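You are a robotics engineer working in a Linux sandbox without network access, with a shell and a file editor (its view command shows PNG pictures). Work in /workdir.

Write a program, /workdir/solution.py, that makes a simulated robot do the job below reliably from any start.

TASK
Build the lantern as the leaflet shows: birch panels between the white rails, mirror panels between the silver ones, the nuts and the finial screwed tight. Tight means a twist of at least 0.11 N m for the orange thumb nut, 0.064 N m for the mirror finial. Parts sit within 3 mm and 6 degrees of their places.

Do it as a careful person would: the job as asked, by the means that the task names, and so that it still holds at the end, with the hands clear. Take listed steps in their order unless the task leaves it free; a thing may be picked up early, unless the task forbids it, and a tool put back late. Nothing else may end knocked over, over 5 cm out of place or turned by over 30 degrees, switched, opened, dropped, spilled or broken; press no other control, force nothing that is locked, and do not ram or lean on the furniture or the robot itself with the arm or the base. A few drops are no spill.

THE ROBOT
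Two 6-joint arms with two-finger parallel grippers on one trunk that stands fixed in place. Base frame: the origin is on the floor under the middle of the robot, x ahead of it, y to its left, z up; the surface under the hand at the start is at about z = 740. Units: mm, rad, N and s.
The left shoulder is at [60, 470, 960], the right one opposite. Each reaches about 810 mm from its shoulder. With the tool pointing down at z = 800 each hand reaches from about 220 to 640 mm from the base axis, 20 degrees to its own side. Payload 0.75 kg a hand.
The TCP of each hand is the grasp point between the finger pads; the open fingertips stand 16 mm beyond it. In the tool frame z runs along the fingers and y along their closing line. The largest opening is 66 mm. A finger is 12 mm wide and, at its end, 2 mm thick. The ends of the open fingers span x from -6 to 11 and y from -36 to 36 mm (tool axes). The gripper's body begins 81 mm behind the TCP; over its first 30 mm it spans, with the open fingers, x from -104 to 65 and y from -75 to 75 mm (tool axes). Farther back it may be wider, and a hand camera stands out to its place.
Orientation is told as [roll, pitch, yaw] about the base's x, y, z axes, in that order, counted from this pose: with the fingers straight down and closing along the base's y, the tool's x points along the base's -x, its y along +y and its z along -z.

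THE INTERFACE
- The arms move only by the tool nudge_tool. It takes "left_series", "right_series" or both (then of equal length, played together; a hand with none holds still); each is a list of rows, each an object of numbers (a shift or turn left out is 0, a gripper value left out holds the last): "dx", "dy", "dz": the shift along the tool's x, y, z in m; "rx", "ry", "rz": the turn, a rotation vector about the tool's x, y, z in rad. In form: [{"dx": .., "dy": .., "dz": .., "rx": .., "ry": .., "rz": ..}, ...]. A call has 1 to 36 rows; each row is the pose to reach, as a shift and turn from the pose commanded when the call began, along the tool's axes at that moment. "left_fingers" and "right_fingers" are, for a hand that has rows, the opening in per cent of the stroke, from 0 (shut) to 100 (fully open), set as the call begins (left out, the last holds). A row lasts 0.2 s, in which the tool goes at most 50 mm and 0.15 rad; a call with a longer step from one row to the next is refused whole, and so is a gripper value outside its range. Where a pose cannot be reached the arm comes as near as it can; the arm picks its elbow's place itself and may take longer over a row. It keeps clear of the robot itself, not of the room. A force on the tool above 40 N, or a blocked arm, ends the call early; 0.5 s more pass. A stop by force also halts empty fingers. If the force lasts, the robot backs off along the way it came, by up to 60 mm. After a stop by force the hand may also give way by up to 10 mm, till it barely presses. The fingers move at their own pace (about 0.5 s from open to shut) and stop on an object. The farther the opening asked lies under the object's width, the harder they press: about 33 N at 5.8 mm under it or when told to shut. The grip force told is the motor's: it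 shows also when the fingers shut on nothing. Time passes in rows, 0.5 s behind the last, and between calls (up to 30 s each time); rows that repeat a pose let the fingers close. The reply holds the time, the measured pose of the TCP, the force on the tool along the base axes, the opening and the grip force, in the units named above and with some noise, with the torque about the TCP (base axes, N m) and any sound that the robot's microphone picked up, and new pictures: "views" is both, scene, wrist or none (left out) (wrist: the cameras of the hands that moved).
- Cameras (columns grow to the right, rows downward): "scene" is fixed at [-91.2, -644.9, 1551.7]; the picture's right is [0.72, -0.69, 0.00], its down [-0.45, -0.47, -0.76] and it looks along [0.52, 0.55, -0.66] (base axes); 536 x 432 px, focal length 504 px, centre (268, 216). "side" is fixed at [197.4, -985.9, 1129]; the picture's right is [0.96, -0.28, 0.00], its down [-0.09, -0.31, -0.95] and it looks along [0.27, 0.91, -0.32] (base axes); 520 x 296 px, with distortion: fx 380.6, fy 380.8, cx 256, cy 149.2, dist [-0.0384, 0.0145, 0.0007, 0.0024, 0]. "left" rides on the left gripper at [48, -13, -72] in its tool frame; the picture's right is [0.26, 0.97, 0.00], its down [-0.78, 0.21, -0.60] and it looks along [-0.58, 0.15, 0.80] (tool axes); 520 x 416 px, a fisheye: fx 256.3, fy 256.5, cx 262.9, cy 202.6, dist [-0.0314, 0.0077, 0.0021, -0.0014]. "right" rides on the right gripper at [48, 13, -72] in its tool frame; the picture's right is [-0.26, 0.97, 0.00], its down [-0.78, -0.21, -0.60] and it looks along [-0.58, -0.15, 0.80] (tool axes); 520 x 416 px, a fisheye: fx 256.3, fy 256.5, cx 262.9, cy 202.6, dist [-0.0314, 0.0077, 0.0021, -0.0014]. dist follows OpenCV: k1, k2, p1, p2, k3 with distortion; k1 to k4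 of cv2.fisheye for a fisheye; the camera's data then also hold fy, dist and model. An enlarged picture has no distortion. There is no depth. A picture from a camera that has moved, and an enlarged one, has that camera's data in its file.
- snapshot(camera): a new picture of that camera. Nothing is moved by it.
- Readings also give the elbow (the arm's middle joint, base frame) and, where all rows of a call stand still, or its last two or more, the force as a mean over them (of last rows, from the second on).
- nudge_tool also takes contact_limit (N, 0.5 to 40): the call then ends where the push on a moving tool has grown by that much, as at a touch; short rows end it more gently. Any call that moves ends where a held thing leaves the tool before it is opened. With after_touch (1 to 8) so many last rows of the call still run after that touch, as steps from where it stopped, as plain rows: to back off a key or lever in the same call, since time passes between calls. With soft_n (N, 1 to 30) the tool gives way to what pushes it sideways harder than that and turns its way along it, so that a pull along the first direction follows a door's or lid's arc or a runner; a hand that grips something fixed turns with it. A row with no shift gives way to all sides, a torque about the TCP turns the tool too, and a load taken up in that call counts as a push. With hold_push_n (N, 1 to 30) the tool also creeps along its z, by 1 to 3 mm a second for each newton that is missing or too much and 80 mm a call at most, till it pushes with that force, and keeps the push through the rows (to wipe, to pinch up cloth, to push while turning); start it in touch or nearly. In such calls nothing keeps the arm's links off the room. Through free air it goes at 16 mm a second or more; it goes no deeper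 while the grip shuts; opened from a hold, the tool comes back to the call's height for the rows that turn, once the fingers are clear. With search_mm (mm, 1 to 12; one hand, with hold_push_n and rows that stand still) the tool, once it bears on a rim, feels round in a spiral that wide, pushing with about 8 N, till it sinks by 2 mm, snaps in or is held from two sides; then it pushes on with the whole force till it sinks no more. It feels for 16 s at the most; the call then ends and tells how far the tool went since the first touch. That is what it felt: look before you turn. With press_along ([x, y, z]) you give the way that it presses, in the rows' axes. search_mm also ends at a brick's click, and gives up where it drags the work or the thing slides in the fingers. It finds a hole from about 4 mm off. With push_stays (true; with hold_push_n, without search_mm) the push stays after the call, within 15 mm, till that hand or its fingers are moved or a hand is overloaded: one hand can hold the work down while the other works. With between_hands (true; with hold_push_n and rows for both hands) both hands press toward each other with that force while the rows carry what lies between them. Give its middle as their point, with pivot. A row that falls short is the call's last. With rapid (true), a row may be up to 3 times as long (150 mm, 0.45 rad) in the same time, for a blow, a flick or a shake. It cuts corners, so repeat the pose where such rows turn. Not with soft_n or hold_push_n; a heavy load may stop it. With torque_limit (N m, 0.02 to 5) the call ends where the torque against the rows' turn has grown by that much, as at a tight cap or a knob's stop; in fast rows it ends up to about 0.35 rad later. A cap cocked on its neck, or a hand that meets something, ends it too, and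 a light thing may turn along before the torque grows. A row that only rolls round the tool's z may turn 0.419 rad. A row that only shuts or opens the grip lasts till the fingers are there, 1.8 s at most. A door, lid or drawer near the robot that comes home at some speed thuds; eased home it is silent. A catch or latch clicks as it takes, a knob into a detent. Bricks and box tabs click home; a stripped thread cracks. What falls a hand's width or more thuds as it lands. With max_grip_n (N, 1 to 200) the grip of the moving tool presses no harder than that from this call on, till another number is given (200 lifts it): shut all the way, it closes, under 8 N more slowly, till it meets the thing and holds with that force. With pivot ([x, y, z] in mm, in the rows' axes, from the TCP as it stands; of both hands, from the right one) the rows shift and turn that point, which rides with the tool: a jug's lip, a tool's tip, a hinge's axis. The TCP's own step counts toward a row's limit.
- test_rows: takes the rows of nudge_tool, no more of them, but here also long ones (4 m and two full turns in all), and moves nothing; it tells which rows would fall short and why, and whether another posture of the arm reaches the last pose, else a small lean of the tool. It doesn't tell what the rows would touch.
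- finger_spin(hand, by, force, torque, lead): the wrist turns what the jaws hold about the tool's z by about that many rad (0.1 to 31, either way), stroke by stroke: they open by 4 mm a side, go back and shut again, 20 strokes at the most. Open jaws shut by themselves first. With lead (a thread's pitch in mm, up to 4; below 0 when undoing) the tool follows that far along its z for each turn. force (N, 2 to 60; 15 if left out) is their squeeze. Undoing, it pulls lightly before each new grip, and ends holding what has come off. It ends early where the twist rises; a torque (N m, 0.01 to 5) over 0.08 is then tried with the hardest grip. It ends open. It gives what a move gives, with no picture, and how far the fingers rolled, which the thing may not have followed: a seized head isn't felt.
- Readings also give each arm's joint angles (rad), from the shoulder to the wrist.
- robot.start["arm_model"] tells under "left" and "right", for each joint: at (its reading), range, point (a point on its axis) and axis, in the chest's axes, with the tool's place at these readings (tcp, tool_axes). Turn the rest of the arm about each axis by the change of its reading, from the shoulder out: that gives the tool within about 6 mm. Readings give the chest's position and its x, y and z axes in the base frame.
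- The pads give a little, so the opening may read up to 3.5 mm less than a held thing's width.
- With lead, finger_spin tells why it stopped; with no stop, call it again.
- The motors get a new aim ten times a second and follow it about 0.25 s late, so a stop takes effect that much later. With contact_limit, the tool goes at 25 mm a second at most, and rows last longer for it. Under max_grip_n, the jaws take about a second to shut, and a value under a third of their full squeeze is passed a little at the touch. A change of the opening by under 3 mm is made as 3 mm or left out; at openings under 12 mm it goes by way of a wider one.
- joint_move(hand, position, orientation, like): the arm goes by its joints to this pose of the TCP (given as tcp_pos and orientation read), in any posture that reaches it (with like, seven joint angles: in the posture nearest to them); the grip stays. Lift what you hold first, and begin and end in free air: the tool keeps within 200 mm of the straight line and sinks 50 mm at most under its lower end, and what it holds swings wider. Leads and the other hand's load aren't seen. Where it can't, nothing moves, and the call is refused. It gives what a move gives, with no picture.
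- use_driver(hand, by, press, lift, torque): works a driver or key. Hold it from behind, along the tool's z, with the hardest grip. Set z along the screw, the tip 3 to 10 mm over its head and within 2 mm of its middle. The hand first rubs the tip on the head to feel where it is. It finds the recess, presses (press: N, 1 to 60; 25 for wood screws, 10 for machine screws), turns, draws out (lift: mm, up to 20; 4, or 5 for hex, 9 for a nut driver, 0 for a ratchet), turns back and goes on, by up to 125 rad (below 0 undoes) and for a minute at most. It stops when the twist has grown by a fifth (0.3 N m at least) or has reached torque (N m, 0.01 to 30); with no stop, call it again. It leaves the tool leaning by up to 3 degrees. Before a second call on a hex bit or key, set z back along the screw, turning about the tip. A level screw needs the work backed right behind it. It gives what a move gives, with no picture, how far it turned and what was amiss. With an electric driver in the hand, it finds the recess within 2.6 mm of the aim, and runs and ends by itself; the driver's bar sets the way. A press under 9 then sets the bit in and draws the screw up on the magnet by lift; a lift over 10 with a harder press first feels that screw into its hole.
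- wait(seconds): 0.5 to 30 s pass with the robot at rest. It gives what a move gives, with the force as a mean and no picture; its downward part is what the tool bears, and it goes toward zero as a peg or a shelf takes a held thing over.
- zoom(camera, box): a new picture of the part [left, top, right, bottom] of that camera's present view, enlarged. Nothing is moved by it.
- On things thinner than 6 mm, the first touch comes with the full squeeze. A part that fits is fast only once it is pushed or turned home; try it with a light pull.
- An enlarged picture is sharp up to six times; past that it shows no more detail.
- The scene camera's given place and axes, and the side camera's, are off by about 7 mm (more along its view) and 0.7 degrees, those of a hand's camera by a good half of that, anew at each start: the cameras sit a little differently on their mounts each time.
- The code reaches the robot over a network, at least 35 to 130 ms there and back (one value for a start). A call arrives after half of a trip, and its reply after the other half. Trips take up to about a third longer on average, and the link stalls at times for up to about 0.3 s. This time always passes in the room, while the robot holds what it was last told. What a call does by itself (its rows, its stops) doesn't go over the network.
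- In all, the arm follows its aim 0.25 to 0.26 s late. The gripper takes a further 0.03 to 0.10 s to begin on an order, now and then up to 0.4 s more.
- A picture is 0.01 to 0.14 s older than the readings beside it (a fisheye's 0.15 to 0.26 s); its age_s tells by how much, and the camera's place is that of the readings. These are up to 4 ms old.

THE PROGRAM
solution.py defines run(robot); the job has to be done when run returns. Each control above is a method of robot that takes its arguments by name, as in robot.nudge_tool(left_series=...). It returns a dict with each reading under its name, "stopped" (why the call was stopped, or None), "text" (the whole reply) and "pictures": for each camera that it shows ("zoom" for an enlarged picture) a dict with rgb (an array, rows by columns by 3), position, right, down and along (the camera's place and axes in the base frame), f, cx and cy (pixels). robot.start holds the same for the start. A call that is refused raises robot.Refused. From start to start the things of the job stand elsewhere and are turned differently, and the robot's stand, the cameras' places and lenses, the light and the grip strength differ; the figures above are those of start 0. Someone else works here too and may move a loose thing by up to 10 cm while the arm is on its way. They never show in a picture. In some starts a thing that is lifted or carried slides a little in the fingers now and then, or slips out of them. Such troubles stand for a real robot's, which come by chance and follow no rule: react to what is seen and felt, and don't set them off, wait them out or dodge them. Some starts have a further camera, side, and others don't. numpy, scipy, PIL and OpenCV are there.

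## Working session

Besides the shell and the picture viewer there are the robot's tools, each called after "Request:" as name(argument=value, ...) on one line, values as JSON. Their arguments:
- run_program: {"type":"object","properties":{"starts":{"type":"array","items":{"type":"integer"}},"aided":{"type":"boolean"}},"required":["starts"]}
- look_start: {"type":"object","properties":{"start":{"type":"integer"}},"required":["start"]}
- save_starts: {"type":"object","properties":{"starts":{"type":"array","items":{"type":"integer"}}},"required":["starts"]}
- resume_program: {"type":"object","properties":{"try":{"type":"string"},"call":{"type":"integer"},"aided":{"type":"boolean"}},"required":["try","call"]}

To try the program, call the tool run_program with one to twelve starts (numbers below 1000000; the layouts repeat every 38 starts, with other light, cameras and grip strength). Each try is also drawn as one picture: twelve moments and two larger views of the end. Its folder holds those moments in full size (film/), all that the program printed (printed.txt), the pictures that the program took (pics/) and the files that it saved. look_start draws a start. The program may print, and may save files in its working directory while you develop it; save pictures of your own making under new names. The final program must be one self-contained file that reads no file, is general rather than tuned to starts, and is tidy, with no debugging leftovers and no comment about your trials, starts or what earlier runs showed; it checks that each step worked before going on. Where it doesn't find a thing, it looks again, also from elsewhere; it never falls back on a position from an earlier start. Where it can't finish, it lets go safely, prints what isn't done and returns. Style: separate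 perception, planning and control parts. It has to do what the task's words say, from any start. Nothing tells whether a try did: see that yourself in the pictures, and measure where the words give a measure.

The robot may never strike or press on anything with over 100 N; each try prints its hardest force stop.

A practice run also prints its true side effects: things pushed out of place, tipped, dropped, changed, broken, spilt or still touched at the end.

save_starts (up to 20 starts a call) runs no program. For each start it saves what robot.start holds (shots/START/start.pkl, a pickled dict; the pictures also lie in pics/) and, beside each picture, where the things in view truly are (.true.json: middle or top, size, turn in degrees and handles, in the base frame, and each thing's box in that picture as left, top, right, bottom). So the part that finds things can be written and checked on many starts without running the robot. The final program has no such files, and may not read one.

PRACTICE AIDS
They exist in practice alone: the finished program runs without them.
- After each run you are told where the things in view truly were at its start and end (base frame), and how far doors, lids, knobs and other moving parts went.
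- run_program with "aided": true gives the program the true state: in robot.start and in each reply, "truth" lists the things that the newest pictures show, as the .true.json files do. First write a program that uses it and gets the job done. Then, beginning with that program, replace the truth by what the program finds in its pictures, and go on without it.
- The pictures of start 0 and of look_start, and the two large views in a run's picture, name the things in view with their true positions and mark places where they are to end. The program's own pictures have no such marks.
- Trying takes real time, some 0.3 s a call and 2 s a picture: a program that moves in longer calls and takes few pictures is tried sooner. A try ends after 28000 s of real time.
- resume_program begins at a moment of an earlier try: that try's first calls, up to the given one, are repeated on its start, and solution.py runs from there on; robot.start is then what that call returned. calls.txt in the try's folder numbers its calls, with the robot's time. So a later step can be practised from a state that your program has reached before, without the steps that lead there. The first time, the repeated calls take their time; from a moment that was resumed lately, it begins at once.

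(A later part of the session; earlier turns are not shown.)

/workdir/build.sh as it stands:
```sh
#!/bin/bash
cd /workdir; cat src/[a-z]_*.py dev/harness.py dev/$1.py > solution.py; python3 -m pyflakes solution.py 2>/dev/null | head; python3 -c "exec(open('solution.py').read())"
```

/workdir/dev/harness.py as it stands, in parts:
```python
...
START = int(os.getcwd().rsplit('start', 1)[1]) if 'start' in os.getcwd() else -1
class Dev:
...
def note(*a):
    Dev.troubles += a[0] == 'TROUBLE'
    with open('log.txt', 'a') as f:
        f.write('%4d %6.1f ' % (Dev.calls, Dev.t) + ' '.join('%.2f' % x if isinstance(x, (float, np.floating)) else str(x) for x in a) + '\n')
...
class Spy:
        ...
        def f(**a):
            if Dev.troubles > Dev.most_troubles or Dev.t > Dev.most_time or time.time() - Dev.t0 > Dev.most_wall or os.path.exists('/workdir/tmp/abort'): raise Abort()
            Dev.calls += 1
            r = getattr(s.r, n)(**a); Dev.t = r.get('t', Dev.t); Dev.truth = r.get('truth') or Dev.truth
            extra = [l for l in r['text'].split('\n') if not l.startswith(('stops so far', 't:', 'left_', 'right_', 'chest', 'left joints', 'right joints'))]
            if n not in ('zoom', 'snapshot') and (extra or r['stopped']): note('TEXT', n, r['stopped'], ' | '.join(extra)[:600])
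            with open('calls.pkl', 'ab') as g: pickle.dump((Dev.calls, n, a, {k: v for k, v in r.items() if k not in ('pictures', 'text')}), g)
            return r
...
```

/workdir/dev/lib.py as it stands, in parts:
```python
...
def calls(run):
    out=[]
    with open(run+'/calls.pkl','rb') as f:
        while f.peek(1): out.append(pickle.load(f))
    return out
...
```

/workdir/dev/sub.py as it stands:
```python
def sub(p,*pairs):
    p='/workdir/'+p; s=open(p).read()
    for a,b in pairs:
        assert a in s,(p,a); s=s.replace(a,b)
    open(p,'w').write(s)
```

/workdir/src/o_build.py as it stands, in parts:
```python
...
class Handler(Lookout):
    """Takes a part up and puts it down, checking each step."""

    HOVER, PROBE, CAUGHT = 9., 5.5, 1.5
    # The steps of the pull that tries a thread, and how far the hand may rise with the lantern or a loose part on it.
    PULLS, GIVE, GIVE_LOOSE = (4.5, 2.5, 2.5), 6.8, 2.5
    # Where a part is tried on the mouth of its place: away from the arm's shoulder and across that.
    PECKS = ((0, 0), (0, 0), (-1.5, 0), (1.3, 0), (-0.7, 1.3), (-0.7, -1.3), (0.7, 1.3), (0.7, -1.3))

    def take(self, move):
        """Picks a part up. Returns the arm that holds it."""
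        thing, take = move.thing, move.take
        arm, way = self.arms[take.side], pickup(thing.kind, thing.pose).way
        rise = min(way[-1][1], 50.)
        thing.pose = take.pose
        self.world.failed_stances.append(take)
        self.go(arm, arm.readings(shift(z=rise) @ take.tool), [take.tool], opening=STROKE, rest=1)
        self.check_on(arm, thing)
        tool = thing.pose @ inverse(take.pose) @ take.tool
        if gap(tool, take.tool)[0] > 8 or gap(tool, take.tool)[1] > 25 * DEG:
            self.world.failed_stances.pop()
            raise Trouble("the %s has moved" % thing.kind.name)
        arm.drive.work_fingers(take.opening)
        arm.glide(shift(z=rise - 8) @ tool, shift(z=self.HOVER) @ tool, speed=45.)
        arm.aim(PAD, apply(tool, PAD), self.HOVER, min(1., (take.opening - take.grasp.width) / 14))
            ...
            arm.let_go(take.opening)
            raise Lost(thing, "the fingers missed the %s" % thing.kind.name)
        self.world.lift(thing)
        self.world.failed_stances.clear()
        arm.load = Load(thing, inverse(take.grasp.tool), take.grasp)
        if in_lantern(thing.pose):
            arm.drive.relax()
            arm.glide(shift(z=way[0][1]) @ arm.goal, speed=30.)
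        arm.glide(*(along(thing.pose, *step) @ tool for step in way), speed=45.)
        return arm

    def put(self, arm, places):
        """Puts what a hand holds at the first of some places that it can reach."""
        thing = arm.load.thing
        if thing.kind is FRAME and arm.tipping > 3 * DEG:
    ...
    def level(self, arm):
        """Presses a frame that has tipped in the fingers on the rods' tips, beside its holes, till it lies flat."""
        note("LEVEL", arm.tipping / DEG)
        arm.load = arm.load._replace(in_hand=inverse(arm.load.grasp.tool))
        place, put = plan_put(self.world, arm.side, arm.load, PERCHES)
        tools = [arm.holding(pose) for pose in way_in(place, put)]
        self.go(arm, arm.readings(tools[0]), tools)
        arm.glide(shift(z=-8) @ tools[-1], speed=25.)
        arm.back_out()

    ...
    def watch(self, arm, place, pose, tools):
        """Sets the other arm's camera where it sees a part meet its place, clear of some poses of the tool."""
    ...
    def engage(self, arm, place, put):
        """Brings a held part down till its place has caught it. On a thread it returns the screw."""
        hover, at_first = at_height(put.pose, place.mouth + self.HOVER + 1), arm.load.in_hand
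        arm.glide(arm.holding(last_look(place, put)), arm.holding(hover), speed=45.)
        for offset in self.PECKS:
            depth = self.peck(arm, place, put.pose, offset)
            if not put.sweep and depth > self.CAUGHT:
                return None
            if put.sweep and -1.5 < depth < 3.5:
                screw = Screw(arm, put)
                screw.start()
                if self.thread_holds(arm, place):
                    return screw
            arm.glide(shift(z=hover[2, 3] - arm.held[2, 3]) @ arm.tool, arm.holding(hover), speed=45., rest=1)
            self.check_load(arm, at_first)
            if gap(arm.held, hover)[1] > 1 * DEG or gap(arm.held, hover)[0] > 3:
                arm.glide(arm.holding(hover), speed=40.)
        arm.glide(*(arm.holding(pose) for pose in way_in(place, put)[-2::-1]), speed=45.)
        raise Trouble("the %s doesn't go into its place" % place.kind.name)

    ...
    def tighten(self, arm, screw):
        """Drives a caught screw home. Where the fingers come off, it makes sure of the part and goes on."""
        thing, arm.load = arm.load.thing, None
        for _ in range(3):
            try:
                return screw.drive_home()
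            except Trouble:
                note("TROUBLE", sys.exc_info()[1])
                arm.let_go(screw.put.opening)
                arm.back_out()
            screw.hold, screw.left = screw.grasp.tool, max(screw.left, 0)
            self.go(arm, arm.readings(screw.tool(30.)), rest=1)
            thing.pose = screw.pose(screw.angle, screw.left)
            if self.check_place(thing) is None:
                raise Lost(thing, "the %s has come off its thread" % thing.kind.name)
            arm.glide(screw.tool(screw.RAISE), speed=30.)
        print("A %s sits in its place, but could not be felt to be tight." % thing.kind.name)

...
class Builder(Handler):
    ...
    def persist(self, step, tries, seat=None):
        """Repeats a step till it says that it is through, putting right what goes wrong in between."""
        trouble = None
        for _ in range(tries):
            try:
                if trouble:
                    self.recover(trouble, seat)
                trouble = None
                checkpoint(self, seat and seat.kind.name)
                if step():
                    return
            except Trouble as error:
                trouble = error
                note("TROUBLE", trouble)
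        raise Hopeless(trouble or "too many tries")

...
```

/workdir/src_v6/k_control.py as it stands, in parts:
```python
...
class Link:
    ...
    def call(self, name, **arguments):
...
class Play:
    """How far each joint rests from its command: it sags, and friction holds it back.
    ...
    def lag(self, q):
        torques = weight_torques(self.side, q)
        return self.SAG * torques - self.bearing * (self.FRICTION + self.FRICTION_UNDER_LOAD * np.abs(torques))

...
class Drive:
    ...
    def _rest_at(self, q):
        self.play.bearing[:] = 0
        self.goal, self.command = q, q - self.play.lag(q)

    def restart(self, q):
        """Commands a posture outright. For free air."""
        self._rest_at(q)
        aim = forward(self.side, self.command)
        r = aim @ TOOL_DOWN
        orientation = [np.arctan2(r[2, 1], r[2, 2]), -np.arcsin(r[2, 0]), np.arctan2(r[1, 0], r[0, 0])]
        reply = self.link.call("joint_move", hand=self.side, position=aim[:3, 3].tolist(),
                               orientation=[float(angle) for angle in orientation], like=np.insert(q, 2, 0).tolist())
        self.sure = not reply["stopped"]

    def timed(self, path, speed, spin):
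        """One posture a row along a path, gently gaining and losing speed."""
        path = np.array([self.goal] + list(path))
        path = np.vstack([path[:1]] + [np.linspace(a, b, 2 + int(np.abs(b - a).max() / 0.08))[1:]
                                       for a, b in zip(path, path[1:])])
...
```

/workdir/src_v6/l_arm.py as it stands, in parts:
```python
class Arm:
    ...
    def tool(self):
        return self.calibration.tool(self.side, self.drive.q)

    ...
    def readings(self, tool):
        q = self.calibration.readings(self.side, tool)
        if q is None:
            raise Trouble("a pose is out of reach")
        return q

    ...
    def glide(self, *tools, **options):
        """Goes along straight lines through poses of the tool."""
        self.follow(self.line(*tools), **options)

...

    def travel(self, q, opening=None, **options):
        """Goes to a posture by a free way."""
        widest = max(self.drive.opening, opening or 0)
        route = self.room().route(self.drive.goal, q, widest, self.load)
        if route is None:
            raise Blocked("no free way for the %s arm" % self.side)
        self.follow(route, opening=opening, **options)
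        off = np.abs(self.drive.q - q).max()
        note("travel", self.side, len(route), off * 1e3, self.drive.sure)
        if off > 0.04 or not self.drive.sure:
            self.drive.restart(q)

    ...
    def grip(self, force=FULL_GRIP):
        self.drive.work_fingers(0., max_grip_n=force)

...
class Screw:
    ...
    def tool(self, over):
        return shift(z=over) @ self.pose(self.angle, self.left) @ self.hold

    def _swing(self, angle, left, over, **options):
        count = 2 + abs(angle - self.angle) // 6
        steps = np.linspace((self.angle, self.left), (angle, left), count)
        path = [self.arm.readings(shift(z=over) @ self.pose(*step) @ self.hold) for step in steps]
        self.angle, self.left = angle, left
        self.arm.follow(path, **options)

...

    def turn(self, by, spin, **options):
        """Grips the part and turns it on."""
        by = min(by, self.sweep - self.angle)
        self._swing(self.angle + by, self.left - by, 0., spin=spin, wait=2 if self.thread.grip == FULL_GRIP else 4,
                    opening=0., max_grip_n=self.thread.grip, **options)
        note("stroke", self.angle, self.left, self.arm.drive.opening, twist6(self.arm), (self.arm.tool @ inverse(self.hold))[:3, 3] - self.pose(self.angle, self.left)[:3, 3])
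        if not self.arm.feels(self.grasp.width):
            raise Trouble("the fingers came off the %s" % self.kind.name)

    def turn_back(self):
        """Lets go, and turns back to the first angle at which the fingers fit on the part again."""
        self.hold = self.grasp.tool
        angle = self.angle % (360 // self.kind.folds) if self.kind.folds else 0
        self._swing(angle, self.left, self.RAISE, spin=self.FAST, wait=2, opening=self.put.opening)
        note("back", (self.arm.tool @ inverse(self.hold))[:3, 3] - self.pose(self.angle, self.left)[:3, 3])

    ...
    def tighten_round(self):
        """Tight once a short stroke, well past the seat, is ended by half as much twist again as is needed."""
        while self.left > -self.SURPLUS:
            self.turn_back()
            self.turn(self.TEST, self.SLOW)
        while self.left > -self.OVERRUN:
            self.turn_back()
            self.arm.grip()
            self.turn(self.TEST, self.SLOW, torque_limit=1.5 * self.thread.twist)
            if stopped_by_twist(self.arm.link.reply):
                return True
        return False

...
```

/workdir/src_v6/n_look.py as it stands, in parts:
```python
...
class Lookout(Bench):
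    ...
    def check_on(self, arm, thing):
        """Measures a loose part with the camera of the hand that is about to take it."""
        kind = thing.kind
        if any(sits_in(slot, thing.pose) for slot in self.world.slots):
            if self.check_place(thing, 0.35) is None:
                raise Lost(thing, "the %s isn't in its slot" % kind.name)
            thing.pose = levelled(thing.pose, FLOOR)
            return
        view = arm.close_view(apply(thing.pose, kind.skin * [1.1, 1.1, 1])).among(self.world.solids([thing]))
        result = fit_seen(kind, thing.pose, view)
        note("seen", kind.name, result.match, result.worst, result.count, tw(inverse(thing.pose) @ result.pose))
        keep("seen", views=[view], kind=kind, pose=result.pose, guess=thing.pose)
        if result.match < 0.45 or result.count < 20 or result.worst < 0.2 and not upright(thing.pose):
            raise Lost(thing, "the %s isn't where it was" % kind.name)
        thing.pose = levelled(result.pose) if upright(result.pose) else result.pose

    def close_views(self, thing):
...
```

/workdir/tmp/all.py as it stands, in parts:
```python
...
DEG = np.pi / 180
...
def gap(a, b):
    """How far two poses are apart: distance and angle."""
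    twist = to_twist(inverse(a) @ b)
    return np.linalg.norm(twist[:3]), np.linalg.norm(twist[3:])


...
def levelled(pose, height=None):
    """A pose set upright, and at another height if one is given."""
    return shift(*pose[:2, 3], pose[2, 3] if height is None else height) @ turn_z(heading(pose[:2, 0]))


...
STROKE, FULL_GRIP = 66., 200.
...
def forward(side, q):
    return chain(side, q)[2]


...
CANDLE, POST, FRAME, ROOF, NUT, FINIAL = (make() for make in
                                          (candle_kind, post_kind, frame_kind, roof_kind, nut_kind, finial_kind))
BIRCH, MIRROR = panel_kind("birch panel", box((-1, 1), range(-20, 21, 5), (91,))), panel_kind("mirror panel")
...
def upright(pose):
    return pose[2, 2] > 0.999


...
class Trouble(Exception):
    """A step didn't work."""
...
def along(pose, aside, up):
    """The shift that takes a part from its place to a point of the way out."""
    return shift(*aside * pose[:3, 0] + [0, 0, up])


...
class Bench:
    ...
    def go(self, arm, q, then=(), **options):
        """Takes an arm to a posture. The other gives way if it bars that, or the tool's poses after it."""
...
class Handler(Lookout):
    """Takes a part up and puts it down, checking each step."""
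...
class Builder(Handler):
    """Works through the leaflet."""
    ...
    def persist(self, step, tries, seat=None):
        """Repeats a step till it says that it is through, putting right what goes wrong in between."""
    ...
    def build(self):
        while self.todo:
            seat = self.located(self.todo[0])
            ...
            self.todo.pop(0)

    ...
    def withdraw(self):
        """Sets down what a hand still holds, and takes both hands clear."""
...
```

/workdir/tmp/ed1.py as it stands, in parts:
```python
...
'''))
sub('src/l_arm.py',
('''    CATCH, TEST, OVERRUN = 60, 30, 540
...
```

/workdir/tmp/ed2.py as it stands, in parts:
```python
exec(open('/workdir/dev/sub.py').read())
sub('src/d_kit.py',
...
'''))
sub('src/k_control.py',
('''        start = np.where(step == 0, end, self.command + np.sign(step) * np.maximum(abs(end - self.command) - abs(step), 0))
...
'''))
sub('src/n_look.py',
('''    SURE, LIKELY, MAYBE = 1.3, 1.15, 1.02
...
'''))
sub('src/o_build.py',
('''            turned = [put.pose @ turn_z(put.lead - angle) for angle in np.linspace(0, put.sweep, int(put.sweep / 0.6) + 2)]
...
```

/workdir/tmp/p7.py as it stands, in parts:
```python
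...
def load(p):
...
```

```bash
cd /workdir; rm -rf src_v6_bak; cat > tmp/fix12.py <<'E'
exec(open('/workdir/dev/sub.py').read())
sub('src/k_control.py',
('''        """Commands a posture outright. For free air."""
        self._rest_at(q)
        aim = forward(self.side, self.command)
''','''        """Commands a posture outright. For free air. If the robot refuses, the old count stands."""
        aim = forward(self.side, q - Play(self.side).lag(q))
'''),
('''        reply = self.link.call("joint_move", hand=self.side, position=aim[:3, 3].tolist(),
                               orientation=[float(angle) for angle in orientation], like=np.insert(q, 2, 0).tolist())
        self.sure = not reply["stopped"]
''','''        try:
            reply = self.link.call("joint_move", hand=self.side, position=aim[:3, 3].tolist(),
                                   orientation=np.array(orientation).tolist(), like=np.insert(q, 2, 0).tolist())
        except Trouble:
            return
        self._rest_at(q)
        self.sure = not reply["stopped"]
'''))
sub('src/l_arm.py',
('''    def travel(self, q, opening=None, **options):
        """Goes to a posture by a free way."""
''','''    def travel(self, q, opening=None, exactly=False, **options):
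        """Goes to a posture by a free way. To be there `exactly`, it doesn't rely on the drive's count."""
'''),
('if off > 0.04 or not self.drive.sure:','if exactly or off > 0.04 or not self.drive.sure:'),
('''    def turn(self, by, spin, **options):''','''    def undo(self):
        """Turns a part that has just been started back off its thread."""
        self._swing(round(self.put.lead / DEG), self.thread.turn, 0., speed=80.)

    def turn(self, by, spin, **options):'''),
('''    def turn_back(self):
        """Lets go, and turns back to the first angle at which the fingers fit on the part again."""
        self.hold = self.grasp.tool
        angle = self.angle % (360 // self.kind.folds) if self.kind.folds else 0
''','''    def turn_back(self, angle=0):
        """Lets go, and turns back to an angle, or to the next one at which the fingers fit on the part again."""
        self.hold = self.grasp.tool
        angle += (self.angle - angle) % (360 // self.kind.folds) if self.kind.folds else 0
'''),
('''        """Tight once a short stroke, well past the seat, is ended by half as much twist again as is needed."""
''','''        """Tight once a short stroke, well past the seat, is ended by half as much twist again as is needed.

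        The joints' friction may hide the twist in one posture, so the strokes begin at changing angles.
        """
        angles = itertools.cycle(range(0, self.sweep - self.TEST + 1, self.TEST))
'''),
('''        while self.left > -self.OVERRUN:
            self.turn_back()
            self.arm.grip()''','''        while self.left > -self.OVERRUN:
            self.turn_back(next(angles))
            self.arm.grip()'''))
sub('src/n_look.py',
('''        thing.pose = levelled(result.pose) if upright(result.pose) else result.pose
''','''        pose = min((result.pose @ turn for turn in kind.turns), key=lambda pose: gap(pose, thing.pose)[1])
        thing.pose = levelled(pose) if upright(pose) else pose
'''))
sub('src/o_build.py',
('[take.tool], opening=STROKE, rest=1)','[take.tool], opening=STROKE, exactly=True, rest=1)'),
('''        arm.glide(*(along(thing.pose, *step) @ tool for step in way), speed=45.)
        return arm
''','''        arm.glide(*(along(thing.pose, *step) @ tool for step in way), speed=45.)
        note("lifted", gap(arm.tool, arm.goal)[0])
        if gap(arm.tool, arm.goal)[0] > self.STUCK:
            raise Trouble("the %s doesn't come free" % thing.kind.name)
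        return arm
'''),
('HOVER, PROBE, CAUGHT = 9., 5.5, 1.5','HOVER, PROBE, CAUGHT, STUCK = 9., 5.5, 1.5, 18.'),
('''            self.go(arm, arm.readings(tools[0]), tools)
            self.watch(''','''            self.go(arm, arm.readings(tools[0]), tools, exactly=True)
            self.watch('''),
('''                    return screw
''','''                    return screw
                screw.undo()
'''),
('''            self.go(arm, arm.readings(screw.tool(30.)), rest=1)''','''            self.go(arm, arm.readings(screw.tool(30.)), exactly=True, rest=1)'''),
('''                trouble = error
''','''                trouble = error
                print("Setback: %s." % trouble)
'''))
E
python3 tmp/fix12.py; python3 dev/strip.py; grep -n "def levelled" -A12 src/*.py; grep -n "def flattened" -A14 src/*.py; grep -n "def right_way_round" -A16 src/*.py
```

```text
unused []
undefined []
unused imports []
2815 lines; long:
src/a_geometry.py:103:def levelled(pose, height=None):
src/a_geometry.py-104-    """A pose set upright, and at another height if one is given."""
src/a_geometry.py-105-    return shift(*pose[:2, 3], pose[2, 3] if height is None else height) @ turn_z(heading(pose[:2, 0]))
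src/a_geometry.py-106-
src/a_geometry.py-107-
src/a_geometry.py-108-def at_height(pose, height):
src/a_geometry.py-109-    return shift(z=height - pose[2, 3]) @ pose
src/a_geometry.py-110-
src/a_geometry.py-111-
src/a_geometry.py-112-def corners(count, radius, z, start=0.):
src/a_geometry.py-113-    angles = start + np.arange(count) * 2 * np.pi / count
src/a_geometry.py-114-    return np.c_[radius * np.cos(angles), radius * np.sin(angles), np.full(count, float(z))]
src/a_geometry.py-115-
src/g_finding.py:259:def flattened(kind, pose):
src/g_finding.py-260-    """The nearest pose in which a part stands or lies flat, on one of the LEVELS if it is close to that."""
src/g_finding.py-261-    axis = pose[:3, np.abs(pose[2, :3]).argmax()]
src/g_finding.py-262-    turn = np.cross(axis * np.sign(axis[2]), (0, 0, 1)) / np.sinc(np.arccos(min(1, abs(axis[2]))) / np.pi)
src/g_finding.py-263-    middle = shift(*apply(pose, kind.middle))
src/g_finding.py-264-    flat = middle @ from_twist([0, 0, 0, *turn]) @ inverse(middle) @ pose
src/g_finding.py-265-    rise = min(LEVELS - apply(flat, kind.skin)[:, 2].min(), key=abs)
src/g_finding.py-266-    return shift(z=rise) @ flat if abs(rise) < 5 else flat
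src/g_finding.py-267-
src/g_finding.py-268-
src/g_finding.py-269-def fit_fallen(kind, guess, views):
src/g_finding.py-270-    """Fits a part that has fallen. It lies flat, unless it clearly fits better aslant."""
src/g_finding.py-271-    guesses = [guess, guess @ turn_z(60 * DEG)] if kind is FRAME else [guess]
src/g_finding.py-272-    fits = [fit_resting(kind, fit_resting(kind, pose, views, 2.5, False).pose, views, 1.5, False) for pose in guesses]
src/g_finding.py-273-    aslant = best_fit(fits)
src/g_finding.py:317:def right_way_round(kind, pose, views):
src/g_finding.py-318-    """A lying part's pose, turned end for end if its top is at the other end."""
src/g_finding.py-319-    if kind.top_mark is None or pose[2, 2] > 0.9:
src/g_finding.py-320-        return pose
src/g_finding.py-321-    near = sorted(views, key=lambda view: np.linalg.norm((view.eye - pose[:3, 3])[:2]))[:3]
src/g_finding.py-322-
src/g_finding.py-323-    def red(either):
src/g_finding.py-324-        colours = [view.colours(apply(either, kind.top_mark)) for view in near]
src/g_finding.py-325-        return np.median(np.vstack(colours + [np.zeros(3)])[:, 0])
src/g_finding.py-326-
src/g_finding.py-327-    return max((pose, pose @ kind.end_for_end), key=red)
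src/g_finding.py-328-
src/g_finding.py-329-
src/g_finding.py-330-def find_things(views, region, wanted, known, least_fallen):
src/g_finding.py-331-    """The parts in a region, as pairs of kind and pose: at most the wanted numbers.
src/g_finding.py-332-
src/g_finding.py-333-    Fallen parts are searched for only if a least merit is given for them. The surest parts are taken
```

```bash
cd /workdir; cat > tmp/lift.py <<'E'
# how far the tool rests from its goal after a lift: use commanded rows of the call after each grip
import pickle,glob,numpy as np
from scipy.spatial.transform import Rotation as R
np.set_printoptions(precision=1,suppress=True)
allv=[]
for run in sorted(glob.glob('runs/023_*')):
    L=[]
    with open(run+'/calls.pkl','rb') as f:
        while f.peek(1): L.append(pickle.load(f))
    D={n:(name,a,r) for n,name,a,r in L}; out=[]
    for l in open(run+'/log.txt'):
        w=l.split()
        if len(w)>3 and w[2]=='gripped':
            n=int(w[0]); a0=D[n][1]; s='left' if 'left_series' in a0 else 'right'
            if n+1 not in D or s+'_series' not in D[n+1][1]: continue
            row=D[n+1][1][s+'_series'][-1]; cmd=1e3*np.linalg.norm([row['dx'],row['dy'],row['dz']])
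            got=np.linalg.norm(np.array(D[n+1][2][s+'_tcp_pos'])-D[n][2][s+'_tcp_pos'])
            allv.append(cmd-got)
            if cmd-got>14: out.append('%d: %.0f of %.0f'%(n,got,cmd))
    print(run[9:],out)
print(np.percentile(allv,[1,50,90,99]))
E
python3 tmp/lift.py; awk '$1>=520 && $1<=536' runs/023_start208/log.txt | cut -c1-220 | grep -v "anchor\|aim"
```

```text
start20 ['73: 50 of 69', '268: 35 of 52', '298: 34 of 50', '349: 36 of 56', '379: 36 of 54', '458: 35 of 53', '484: 48 of 68', '611: 51 of 73', '947: 47 of 70']
start207 ['70: 54 of 77', '294: 38 of 55', '323: 36 of 50', '393: 37 of 58', '432: 35 of 54', '511: 36 of 53', '539: 49 of 66', '821: 48 of 75']
start208 ['74: 50 of 65', '141: 53 of 77', '179: 47 of 65', '240: 48 of 64', '269: 49 of 66', '330: 36 of 51', '393: 36 of 55', '430: 41 of 62', '455: 8 of 59', '525: 7 of 61', '557: 50 of 65']
start21 ['71: 47 of 66', '273: 35 of 52', '299: 35 of 52', '323: 36 of 50', '355: 37 of 56', '384: 35 of 56', '442: 35 of 58', '469: 50 of 67', '495: 51 of 72', '604: 51 of 72', '753: 48 of 65', '776: 49 of 64', '799: 46 of 71']
start22 ['71: 52 of 74', '271: 33 of 54', '307: 35 of 56', '335: 34 of 51', '370: 32 of 56', '399: 35 of 56', '467: 37 of 61', '498: 48 of 67', '638: 48 of 67', '791: 48 of 68', '815: 49 of 63', '838: 50 of 78']
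start23 ['70: 50 of 68', '93: 48 of 66', '149: 51 of 65', '299: 35 of 54', '327: 37 of 55', '356: 36 of 51', '380: 37 of 56', '409: 34 of 56', '481: 35 of 58', '517: 50 of 65', '675: 50 of 67', '830: 49 of 71', '881: 53 of 71']
start233 ['72: 46 of 64', '97: 53 of 69', '185: 47 of 80', '222: 48 of 64', '285: 48 of 63', '312: 48 of 64', '364: 36 of 57', '394: 36 of 54', '421: 38 of 59', '486: 35 of 58', '614: 35 of 60', '678: 49 of 64', '826: 47 of 72', '978: 50 of 70', '1009: 50 of 65', '1034: 50 of 71']
start24 ['93: 50 of 70', '290: 36 of 54', '320: 35 of 55', '347: 34 of 51', '373: 36 of 56', '413: 35 of 56', '473: 36 of 58', '504: 48 of 66', '648: 53 of 72', '813: 49 of 71']
start25 ['117: 47 of 72', '331: 35 of 52', '359: 36 of 54', '391: 35 of 51', '425: 37 of 56', '450: 36 of 57', '522: 36 of 58', '553: 48 of 66', '588: 48 of 76', '694: 52 of 76', '869: 50 of 74', '894: 49 of 64', '918: 52 of 71']
start26 ['98: 50 of 74', '293: 34 of 49', '383: 35 of 52', '432: 36 of 50', '477: 36 of 50', '509: 48 of 64', '537: 48 of 75', '649: 49 of 73', '807: 50 of 73', '860: 48 of 74']
start27 ['71: 50 of 70', '281: 37 of 52', '316: 35 of 52', '348: 34 of 51', '380: 36 of 56', '405: 35 of 56', '468: 37 of 58', '502: 47 of 63', '531: 51 of 72', '628: 48 of 63', '651: 49 of 75', '813: 49 of 70', '845: 49 of 65', '869: 48 of 74']
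start392 ['113: 48 of 62', '141: 46 of 75', '285: 36 of 53', '310: 38 of 54', '372: 35 of 56', '400: 34 of 54', '466: 34 of 53', '491: 48 of 66', '515: 49 of 67', '538: 47 of 68', '731: 49 of 67']
[ 5.9 14.8 22.7 30. ]
 525  734.6 gripped 4.70 [ 1.51 -0.46  1.48  0.38  0.46  0.33] 33.20
 527  739.2 travel right 4 13.20 True
 528  740.5 TEXT nudge_tool stopped in row 4 (left hand): the force on the tool passed its limit at 40 N (the readings are from after the stop); the commanded pose is now the measured one stopped in row 4 (left hand): th
 528  740.5 TROUBLE the left arm was stopped: stopped in row 4 (left hand): the force on the tool passed its limit at 40 N (the readings are from after the stop); the commanded pose is now the measured one
 532  744.3 CHECKPOINT mirror panel cpu 72.19 wall 2615.03
 533  747.5 travel left 5 32.46 False
 534  748.3 watch [np.float64(2.7), np.float64(2.4), np.float64(2.4), np.float64(2.4), np.float64(2.3), np.float64(2.2), np.float64(2.2), np.float64(2.2)] -inf
 535  751.7 travel right 7 9.31 True
```

```bash
cd /workdir; awk '$1>=446 && $1<=464' runs/023_start208/log.txt | cut -c1-200 | grep -v "anchor"; awk '$1>=515 && $1<=526' runs/023_start208/log.txt | cut -c1-200 | grep -v "anchor"; cat > tmp/f1.py <<'E'
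import pickle,sys,numpy as np
np.set_printoptions(precision=1,suppress=True)
run=sys.argv[1]
with open(run+'/calls.pkl','rb') as f:
    while f.peek(1):
        n,name,a,r=pickle.load(f)
        if int(sys.argv[2])<=n<=int(sys.argv[3]) and 'left_tcp_pos' in r:
            s=sys.argv[4]; print(n,name,[k for k in a if 'series' in k],r[s+'_tcp_pos'],np.array(r[s+'_orientation'])*57.3,r[s+'_force'],r[s+'_gripper_width'])
E
python3 tmp/f1.py runs/023_start208 452 459 left;  python3 tmp/f1.py runs/023_start208 522 534 left
```

```text
 448  625.5 placed mirror panel 0.65 101 [ 1.44  0.43 -1.24  0.77 -0.68  2.33] [0.5  0.7  0.18]
 448  625.5 CHECKPOINT mirror panel cpu 59.17 wall 2012.56
 448  625.5 PLAN mirror panel left 9.13 30.00 False [-28.2   48.84  15.8 ] 0.00 0.00 75.00
 449  633.4 travel left 8 14.84 True
 450  633.4 seen mirror panel 0.88 0.58 97 [1.27 0.88 0.39 0.07 0.05 1.4 ]
 452  636.1 aim left [-1.03  0.   -0.75] 11.61
 453  636.9 aim left [-0.73  0.   -1.1 ] 12.15
 455  639.0 gripped 4.40 [-0.64 -1.83 -0.41  0.99  0.26  0.23] 33.00
 457  644.0 travel left 11 6.42 True
 457  644.0 watch [np.float64(2.7), np.float64(2.4), np.float64(2.4), np.float64(2.4), np.float64(2.3), np.float64(2.2), np.float64(2.2), np.float64(2.1)] -1.38
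 458  653.5 travel right 7 20.65 True
 461  656.0 held mirror panel 0.83 178 [-1.52 -0.94 -0.22] [ 1.28 -0.11  0.3 ] [0.14 0.11 0.11]
 462  658.0 aim left [ 0.28  0.   -4.92] 17.87
 463  658.8 aim left [ 0.53  0.   -0.33] 9.79
 464  659.6 aim left [ 0.88  0.   -0.9 ] 6.85
 517  719.5 placed mirror panel 0.69 68 [ 1.18  0.24  0.5  -1.19 -1.13  0.12] [0.63 1.41 0.21]
 517  719.5 CHECKPOINT mirror panel cpu 69.43 wall 2527.83
 517  719.5 PLAN mirror panel left 5.44 40.00 True [-28.2   48.84  15.8 ] 0.00 0.00 82.00
 518  728.1 travel left 7 7.87 True
 519  728.1 seen mirror panel 0.88 0.60 74 [1.31 1.02 0.4  0.05 0.06 1.25]
 521  730.8 aim left [ 0.9   0.   -3.45] 17.71
 522  731.5 aim left [0.85 0.   0.85] 3.71
 523  732.3 aim left [0.5  0.   0.75] 10.40
 525  734.6 gripped 4.70 [ 1.51 -0.46  1.48  0.38  0.46  0.33] 33.20
452 nudge_tool ['left_series'] [654.8, 278.1, 849.0] [  7.2 -30.4 -88.6] [2.6, -0.5, 2.5] 23.2
453 nudge_tool ['left_series'] [654.5, 278.6, 849.0] [  7.1 -30.4 -88.7] [-7.0, 1.1, -2.4] 23.2
454 nudge_tool ['left_series'] [653.9, 279.4, 840.1] [  6.5 -30.1 -88.4] [1.8, 0.0, 2.5] 23.2
455 nudge_tool ['left_series'] [651.9, 279.0, 839.3] [  6.  -30.2 -88.5] [-9.7, 2.2, 5.2] 4.4
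456 nudge_tool ['left_series'] [648.2, 277.9, 846.1] [  4.7 -29.5 -88.8] [25.4, -5.2, -13.9] 4.0
457 nudge_tool ['left_series'] [469.8, -12.9, 964.0] [ -1.3 -30.1 -88.4] [13.8, -13.2, 1.5] 3.9
458 nudge_tool ['right_series'] [470.0, -11.9, 965.9] [ -1.2 -30.3 -88.4] [9.8, -8.5, 0.0] 3.9
459 nudge_tool ['left_series'] [470.5, -9.7, 876.0] [ -0.9 -30.1 -88.3] [0.9, -1.7, 2.6] 3.9
522 nudge_tool ['left_series'] [656.2, 179.6, 850.6] [  7.4 -40.4 -88.5] [-15.0, 5.2, 1.2] 23.2
523 nudge_tool ['left_series'] [656.9, 179.1, 857.2] [  7.9 -40.5 -89.1] [16.9, -4.4, -3.5] 23.2
524 nudge_tool ['left_series'] [655.2, 180.1, 843.7] [  6.8 -40.  -88.4] [-10.6, 3.4, 1.1] 23.2
525 nudge_tool ['left_series'] [653.7, 179.8, 842.8] [  6.2 -40.  -88.2] [-13.0, 3.9, 3.8] 4.7
526 nudge_tool ['left_series'] [646.5, 180.7, 843.7] [  4.  -38.4 -88.2] [14.0, -5.7, -19.8] 4.2
527 nudge_tool ['right_series'] [646.8, 180.8, 847.3] [  4.  -38.4 -88. ] [19.1, -5.6, -16.2] 4.1
528 nudge_tool ['left_series'] [646.6, 176.1, 879.7] [  1.5 -38.8 -84.9] [7.2, -1.8, 1.0] 3.9
529 nudge_tool ['right_series'] [649.4, 182.0, 879.1] [  1.4 -38.8 -84.2] [3.8, -0.4, 1.3] 3.9
530 nudge_tool ['right_series'] [649.3, 182.0, 878.9] [  1.4 -38.8 -84.2] [3.5, -1.2, 0.8] 3.9
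531 nudge_tool ['left_series'] [649.1, 185.1, 868.8] [  0.8 -38.8 -83.5] [13.8, -3.8, -1.3] 3.9
532 nudge_tool ['left_series'] [649.9, 185.1, 884.1] [  0.7 -38.8 -83.4] [-8.2, 2.4, -0.8] 3.9
533 nudge_tool ['left_series'] [470.9, -18.1, 966.1] [ -2.2 -40.3 -87.3] [1.8, -0.6, 2.5] 3.9
534 joint_move [] [471.5, -18.2, 975.0] [ -1.8 -40.2 -87.9] [-7.7, 6.1, -2.6] 3.9
```

```bash
cd /workdir; cat > dev/e17.py <<'E'
# short check: 208 = mirror panels only; others = one nut on a bare rod with a forced "loose" verdict
Dev.most_wall = 1100; Dev.most_troubles = 6
class Once: left = 1
old_holds = Handler.thread_holds
def holds(self, arm, place):
    verdict = old_holds(self, arm, place); note('VERDICT', verdict)
    if verdict and Once.left:
        Once.left -= 1; return False
    return verdict
Handler.thread_holds = holds
def main(robot):
    b = Builder(robot); b.persist(b.prepare, 2)
    b.todo = [s for s in b.todo if s.kind is MIRROR] if START == 208 else [s for s in b.todo if s.kind is NUT][:1]
    b.build(); b.withdraw()
E
./build.sh e16; OMP_NUM_THREADS=1 timeout 200 python3 dev/mock.py runs/023_start21/cp0462.pkl | tail -22; ./build.sh e17; ls tmp/abort 2>/dev/null
```

```text
69 PULL -0.84
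70 PULL -0.84
117 PLAN nut right 5.01 10.00 False [-142.22   38.87    0.  ] 0.00 0.00 7.30
135 PLAN nut left 1.75 20.00 True [ 56.4   32.56 119.1 ] 240.00 120.00 7.94
149 PECK nut (0, 0) [ 0.03  0.3  -1.  ] [-0.08  1.06  0.  ]
151 PULL 0.00
152 PULL 0.00
153 PULL 0.00
194 PLAN nut right 3.45 35.00 True [-56.4   32.56 119.1 ] 100.00 40.00 8.55
208 PECK nut (0, 0) [-0.15  0.02 -0.18] [0.11 0.79 0.  ]
210 PULL -0.87
211 PULL -0.86
212 PULL -0.86
259 PLAN roof right 3.02 50.00 True [  0.    0.  113.6] 0.00 0.00 36.72
271 PECK roof (0, 0) [-0.86  0.1  -5.64] [-0.93  0.68 -0.  ]
277 PLAN finial right 5.28 10.00 False [-176.79  -28.65    0.  ] 0.00 0.00 9.00
294 PLAN finial left 3.01 30.00 True [  0.    0.  153.4] 90.00 30.00 9.40
308 PECK finial (0, 0) [ 0.04  0.14 -0.77] [ 0.44  0.91 -0.  ]
310 PULL -0.38
311 PULL -0.38
312 PULL -0.38
done 365
```

Request:
run_program(starts=[208,56])

```text
start 208: the program ran to its end; ended at 317 s after 221 calls; force stops 0; side effects: none; picture: runs/024_start208/film.png
truly, at the start (base frame, mm): battery candle middle [386.0, -187.0, 787.0], turned -62.0 degrees; silver post middle [415.0, 135.0, 797.0], turned -90.0 degrees; birch panel middle [570.0, 145.0, 797.0], turned -90.0 degrees; silver post middle [415.0, 215.0, 797.0], turned -90.0 degrees; mirror panel middle [655.0, 185.0, 797.0], turned -90.0 degrees; silver post middle [415.0, 295.0, 797.0], turned -90.0 degrees; birch panel middle [570.0, 235.0, 797.0], turned -90.0 degrees; silver post middle [475.0, 175.0, 797.0], turned -90.0 degrees; mirror panel middle [655.0, 275.0, 797.0], turned -90.0 degrees; silver post middle [475.0, 255.0, 797.0], turned -90.0 degrees; birch panel middle [570.0, 325.0, 797.0], turned -90.0 degrees; silver post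 middle [475.0, 335.0, 797.0], turned -90.0 degrees; mirror panel middle [655.0, 365.0, 797.0], turned -90.0 degrees; top frame middle [605.0, -336.0, 754.0], turned -90.0 degrees; lantern roof middle [589.0, -166.0, 774.0], turned -179.0 degrees; orange thumb nut middle [415.0, -255.0, 760.0], turned -90.0 degrees
truly, at the end (base frame, mm): battery candle middle [383.0, -187.0, 787.0], turned -61.0 degrees; silver post middle [409.0, 135.0, 797.0], turned -89.0 degrees; birch panel middle [564.0, 147.0, 797.0], turned -89.0 degrees; silver post middle [408.0, 215.0, 797.0], turned -89.0 degrees; mirror panel middle [479.0, -14.0, 813.0], turned -89.0 degrees; silver post middle [407.0, 295.0, 797.0], turned -89.0 degrees; birch panel middle [563.0, 237.0, 797.0], turned -89.0 degrees; silver post middle [468.0, 176.0, 797.0], turned -89.0 degrees; mirror panel middle [567.0, -60.0, 813.0], turned -149.0 degrees; silver post middle [468.0, 256.0, 797.0], turned -89.0 degrees; birch panel middle [562.0, 327.0, 797.0], turned -89.0 degrees; silver post middle [467.0, 336.0, 797.0], turned -89.0 degrees; mirror panel middle [565.0, 35.0, 813.0], turned -29.0 degrees; top frame middle [604.0, -334.0, 754.0], turned -89.0 degrees; lantern roof middle [586.0, -164.0, 774.0], turned -178.0 degrees; orange thumb nut middle [413.0, -255.0, 760.0], turned -89.0 degrees
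Setback: the mirror panel doesn't come free.
Setback: the mirror panel has moved.
Setback: the mirror panel doesn't come free.

start 56: the program ran to its end; ended at 372 s after 165 calls; force stops 0; side effects: none; picture: runs/024_start56/film.png
truly, at the start (base frame, mm): battery candle middle [386.0, -187.0, 787.0], turned -62.0 degrees; silver post middle [415.0, 135.0, 797.0], turned -90.0 degrees; birch panel middle [570.0, 145.0, 797.0], turned -90.0 degrees; silver post middle [415.0, 215.0, 797.0], turned -90.0 degrees; mirror panel middle [655.0, 185.0, 797.0], turned -90.0 degrees; silver post middle [415.0, 295.0, 797.0], turned -90.0 degrees; birch panel middle [570.0, 235.0, 797.0], turned -90.0 degrees; silver post middle [475.0, 175.0, 797.0], turned -90.0 degrees; mirror panel middle [655.0, 275.0, 797.0], turned -90.0 degrees; silver post middle [475.0, 255.0, 797.0], turned -90.0 degrees; birch panel middle [570.0, 325.0, 797.0], turned -90.0 degrees; silver post middle [475.0, 335.0, 797.0], turned -90.0 degrees; mirror panel middle [655.0, 365.0, 797.0], turned -90.0 degrees; top frame middle [605.0, -336.0, 754.0], turned -90.0 degrees; lantern roof middle [589.0, -166.0, 774.0], turned -179.0 degrees; orange thumb nut middle [415.0, -255.0, 760.0], turned -90.0 degrees
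truly, at the end (base frame, mm): battery candle middle [386.0, -187.0, 787.0], turned -61.0 degrees; silver post middle [415.0, 135.0, 797.0], turned -90.0 degrees; birch panel middle [570.0, 145.0, 797.0], turned -90.0 degrees; silver post middle [415.0, 215.0, 797.0], turned -90.0 degrees; mirror panel middle [655.0, 185.0, 797.0], turned -90.0 degrees; silver post middle [415.0, 295.0, 797.0], turned -90.0 degrees; birch panel middle [570.0, 235.0, 797.0], turned -90.0 degrees; silver post middle [475.0, 175.0, 797.0], turned -90.0 degrees; mirror panel middle [655.0, 275.0, 797.0], turned -90.0 degrees; silver post middle [475.0, 255.0, 797.0], turned -90.0 degrees; birch panel middle [570.0, 325.0, 797.0], turned -90.0 degrees; silver post middle [475.0, 335.0, 797.0], turned -90.0 degrees; mirror panel middle [655.0, 365.0, 797.0], turned -90.0 degrees; top frame middle [605.0, -336.0, 754.0], turned -90.0 degrees; lantern roof middle [589.0, -166.0, 774.0], turned -179.0 degrees; orange thumb nut middle [415.0, -255.0, 760.0], turned -90.0 degrees
```

```bash
cd /workdir; awk '$1>=63' runs/024_start208/log.txt | cut -c1-170 | grep -v "aim\|watch\|lower" | head -120
```

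```text
  63   96.6 anchor right 0.90 372 [ 1.66  0.72  2.05  0.   -0.22  0.04]
  64   98.5 travel right 3 10.61 True
  65   98.5 anchor right 0.90 493 [ 0.3   0.55  0.36  0.03 -0.03  0.03]
  65   98.5 found candle 0.61 [-226.62   47.64    0.  ] 1.00 1 58.09
  65   98.5 found nut 0.55 [-331.83  -69.68    0.  ] 1.00 3 118.05
  65   98.5 found roof 0.54 [-105.99 -117.42    0.  ] 1.00 1 30.15
  65   98.5 found nut 0.53 [-270.42  -10.95    0.  ] 1.00 2 40.80
  65   98.5 found nut 0.52 [-383.18  -76.29    0.  ] 1.00 1 30.45
  65   98.5 found frame 0.48 [-243.9  -216.16    0.  ] 1.00 1 30.18
  65   98.5 found post 0.46 [204.72 264.01   0.  ] 1.00 6 101.43
  65   98.5 found post 0.45 [200.08 191.8    0.  ] 1.00 5 56.22
  65   98.5 found post 0.45 [135.68 223.42   0.  ] 1.00 4 54.87
  65   98.5 found post 0.43 [131.18 151.67   0.  ] 1.00 3 56.09
  65   98.5 found post 0.43 [268.73 232.79   0.  ] 1.00 2 54.39
  65   98.5 found post 0.42 [ 66.28 183.54   0.  ] 1.00 1 55.90
  65   98.5 found finial 0.39 [-272.19  -94.35    0.  ] 1.00 1 30.50
  65   98.5 found mirror panel 0.39 [385.98  91.88   0.  ] 1.00 3 170.47
  65   98.5 found birch panel 0.36 [308.62 145.1    0.  ] 1.00 3 79.69
  65   98.5 found mirror panel 0.31 [309.05  46.16   0.  ] 1.00 2 43.65
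  65   98.5 found birch panel 0.30 [153.09  54.75   0.  ] 1.00 2 59.47
  65   98.5 found mirror panel 0.29 [230.63   0.69   0.  ] 1.00 1 44.82
  65   98.5 found birch panel 0.27 [230.77 100.2    0.  ] 1.00 1 44.04
  65   98.5 missing {}
  65   98.5 CHECKPOINT mirror panel cpu 29.93 wall 176.54
  65   98.5 PLAN mirror panel left 3.90 40.00 True [56.4  0.  15.8] 0.00 0.00 82.00
  66  126.0 travel left 6 17.75 True
  68  126.8 seen mirror panel 0.91 0.88 85 [-1.04  0.71 -0.17 -0.12 -0.    0.59]
  76  135.2 gripped 4.00 [-0.3  -1.58  0.56 -0.04  0.31  0.31] 32.30
  77  136.9 lifted 2.06
  78  140.5 travel left 10 5.81 True
  80  144.4 travel right 7 11.30 True
  82  147.0 anchor left 0.90 355 [ 0.96  0.07 -0.38 -0.02 -0.09  0.1 ]
  83  147.0 anchor right 0.77 468 [-0.15  0.1   1.45  0.07 -0.12 -0.03]
  83  147.0 held mirror panel 0.69 181 [-0.74  0.12  0.58] [-0.57  0.21  0.73] [0.25 0.25 0.24]
  96  159.1 PECK mirror panel (0, 0) [-0.3   0.18 -0.36] [ 1.48 -0.01 -0.46]
  98  160.7 anchor left 0.92 376 [ 0.45 -0.04 -0.15 -0.07 -0.08  0.07]
  99  160.7 anchor right 0.75 467 [-0.05 -0.52  0.77 -0.01 -0.1  -0.07]
  99  160.7 held mirror panel 0.70 159 [ 0.43 -0.83 -0.62] [-0.58 -0.15 -0.38] [0.2  0.24 0.19]
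 106  167.4 PECK mirror panel (0, 0) [-0.12 -0.22 -1.54] [ 0.9  -0.2  -0.56]
 113  174.1 anchor left 0.94 358 [ 0.52 -0.27 -0.14 -0.05 -0.1   0.02]
 114  174.1 anchor right 0.76 434 [ 0.02  0.14  0.79  0.01 -0.07  0.  ]
 114  174.1 placed mirror panel 0.65 181 [-0.   -1.16 -0.96  0.31  0.08  0.66] [0.3  0.24 0.2 ]
 114  174.1 CHECKPOINT mirror panel cpu 33.47 wall 278.25
 114  174.1 PLAN mirror panel left 6.67 40.00 False [-28.2   48.84  15.8 ] 0.00 0.00 75.00
 115  181.6 travel left 8 3.81 True
 117  182.4 seen mirror panel 0.88 0.63 85 [ 1.32  0.41 -0.19  0.04  0.17  1.41]
 123  188.7 gripped 4.70 [-0.29 -0.19  1.26  0.61  0.2   0.12] 33.10
 124  190.4 lifted 37.00
 124  190.4 TROUBLE the mirror panel doesn't come free
 128  197.9 CHECKPOINT mirror panel cpu 37.32 wall 340.56
 129  200.8 travel left 5 6.80 True
 131  204.7 travel right 6 11.72 True
 133  207.2 anchor left 0.75 464 [-0.62  4.39 -0.04  0.02  0.07  0.75]
 134  207.2 anchor right 0.70 417 [-0.4   0.47 -0.14 -0.01  0.01 -0.06]
 134  207.2 held mirror panel 0.70 176 [-2.09 -1.7   0.81] [ 2.68 -0.02 -0.11] [0.11 0.27 0.15]
 138  212.1 PECK mirror panel (0, 0) [-0.37  0.02 -3.54] [-0.44 -0.27 -0.13]
 145  219.3 anchor left 0.79 486 [-0.35  0.9   0.06 -0.    0.01  0.12]
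 146  219.3 anchor right 0.75 391 [-0.2  -0.38 -0.23 -0.01  0.02 -0.11]
 146  219.3 placed mirror panel 0.91 199 [ 0.5  -0.18  0.01 -0.47  0.27  0.41] [0.15 0.29 0.14]
 146  219.3 CHECKPOINT mirror panel cpu 38.67 wall 409.51
 146  219.3 PLAN mirror panel right 1.66 30.00 True [-28.2  -48.84  15.8 ] 0.00 0.00 75.00
 147  222.8 travel left 5 11.49 True
 148  225.2 travel right 7 4.77 True
 150  225.9 anchor left 0.00 0 [0. 0. 0. 0. 0. 0.]
 151  225.9 anchor right 0.84 496 [-0.59  0.81 -0.43 -0.    0.08  0.07]
 151  225.9 placed mirror panel 0.81 78 [ 0.78 -0.01  0.43 -0.37 -0.17 -0.42] [0.24 0.93 1.14]
 156  232.2 gripped 3.90 [-0.29 -0.51 -0.12  0.26  0.49  0.33] 33.00
 159  237.8 lifted 1.70
 160  240.6 travel right 7 5.65 True
 162  244.8 travel left 5 11.37 True
 164  247.3 anchor left 0.73 493 [ 1.09 -0.27  0.01 -0.03 -0.06  0.15]
 165  247.3 anchor right 0.90 448 [-0.46  0.    0.2  -0.02 -0.05 -0.21]
 165  247.3 held mirror panel 0.72 187 [-1.04  1.32  0.01] [ 0.82 -0.31 -0.06] [0.14 0.17 0.18]
 171  253.9 PECK mirror panel (0, 0) [-1.69  0.68 -5.47] [1.42 0.16 0.11]
 178  260.4 anchor left 0.71 478 [ 0.81 -0.53  0.25 -0.06 -0.06  0.14]
 179  260.4 anchor right 0.90 430 [ 0.07  0.17  0.19 -0.04 -0.04 -0.05]
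 179  260.4 placed mirror panel 0.78 198 [-0.46  1.81  0.03 -1.06  0.03 -0.13] [0.21 0.21 0.17]
 179  260.4 CHECKPOINT mirror panel cpu 40.50 wall 526.24
 179  260.4 PLAN mirror panel left 3.56 40.00 True [-28.2   48.84  15.8 ] 0.00 0.00 75.00
 180  264.8 travel left 8 11.60 True
 182  265.6 seen mirror panel 0.95 0.55 82 [ 7.69 -2.16  0.33  0.06  0.09  1.71]
 182  265.6 TROUBLE the mirror panel has moved
 186  270.5 CHECKPOINT mirror panel cpu 41.90 wall 548.79
 186  270.5 PLAN mirror panel left 2.99 40.00 True [-28.2   48.84  15.8 ] 0.00 0.00 75.00
 187  272.9 travel left 7 7.88 True
 189  273.7 seen mirror panel 0.88 0.49 84 [ 0.01 -0.17 -0.07 -0.02  0.15  0.05]
 196  280.9 gripped 4.60 [ 0.37 -2.19 -1.98  0.43  0.87  0.38] 32.90
 197  282.7 lifted 26.55
 197  282.7 TROUBLE the mirror panel doesn't come free
 201  287.9 CHECKPOINT mirror panel cpu 42.81 wall 592.87
 202  290.6 travel right 3 11.81 True
 203  293.5 travel left 5 5.42 True
 205  297.2 travel right 6 4.42 True
 207  299.8 anchor left 0.73 539 [ 0.17 -0.51  0.15 -0.06 -0.01  0.09]
 208  299.8 anchor right 0.70 452 [-0.15 -0.73  0.22 -0.   -0.02 -0.16]
 208  299.8 held mirror panel 0.82 175 [-2.26 -0.97 -1.45] [ 0.97 -0.4   0.26] [0.1  0.24 0.14]
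 211  304.1 PECK mirror panel (0, 0) [ 2.26  2.21 -7.19] [-1.25 -0.74  0.1 ]
 218  311.0 anchor left 0.77 528 [-0.1  -0.15 -0.03 -0.02  0.   -0.05]
 219  311.0 anchor right 0.72 415 [ 0.2  -0.49  0.03 -0.02 -0.   -0.05]
 219  311.0 placed mirror panel 0.86 199 [-0.57 -0.08 -0.24 -0.19  0.26  0.29] [0.15 0.28 0.14]
 220  314.6 travel left 5 3.26 True
 221  317.4 travel right 6 3.09 True
 221  317.4 END cpu 44.41 wall 673.92 rss 267
```

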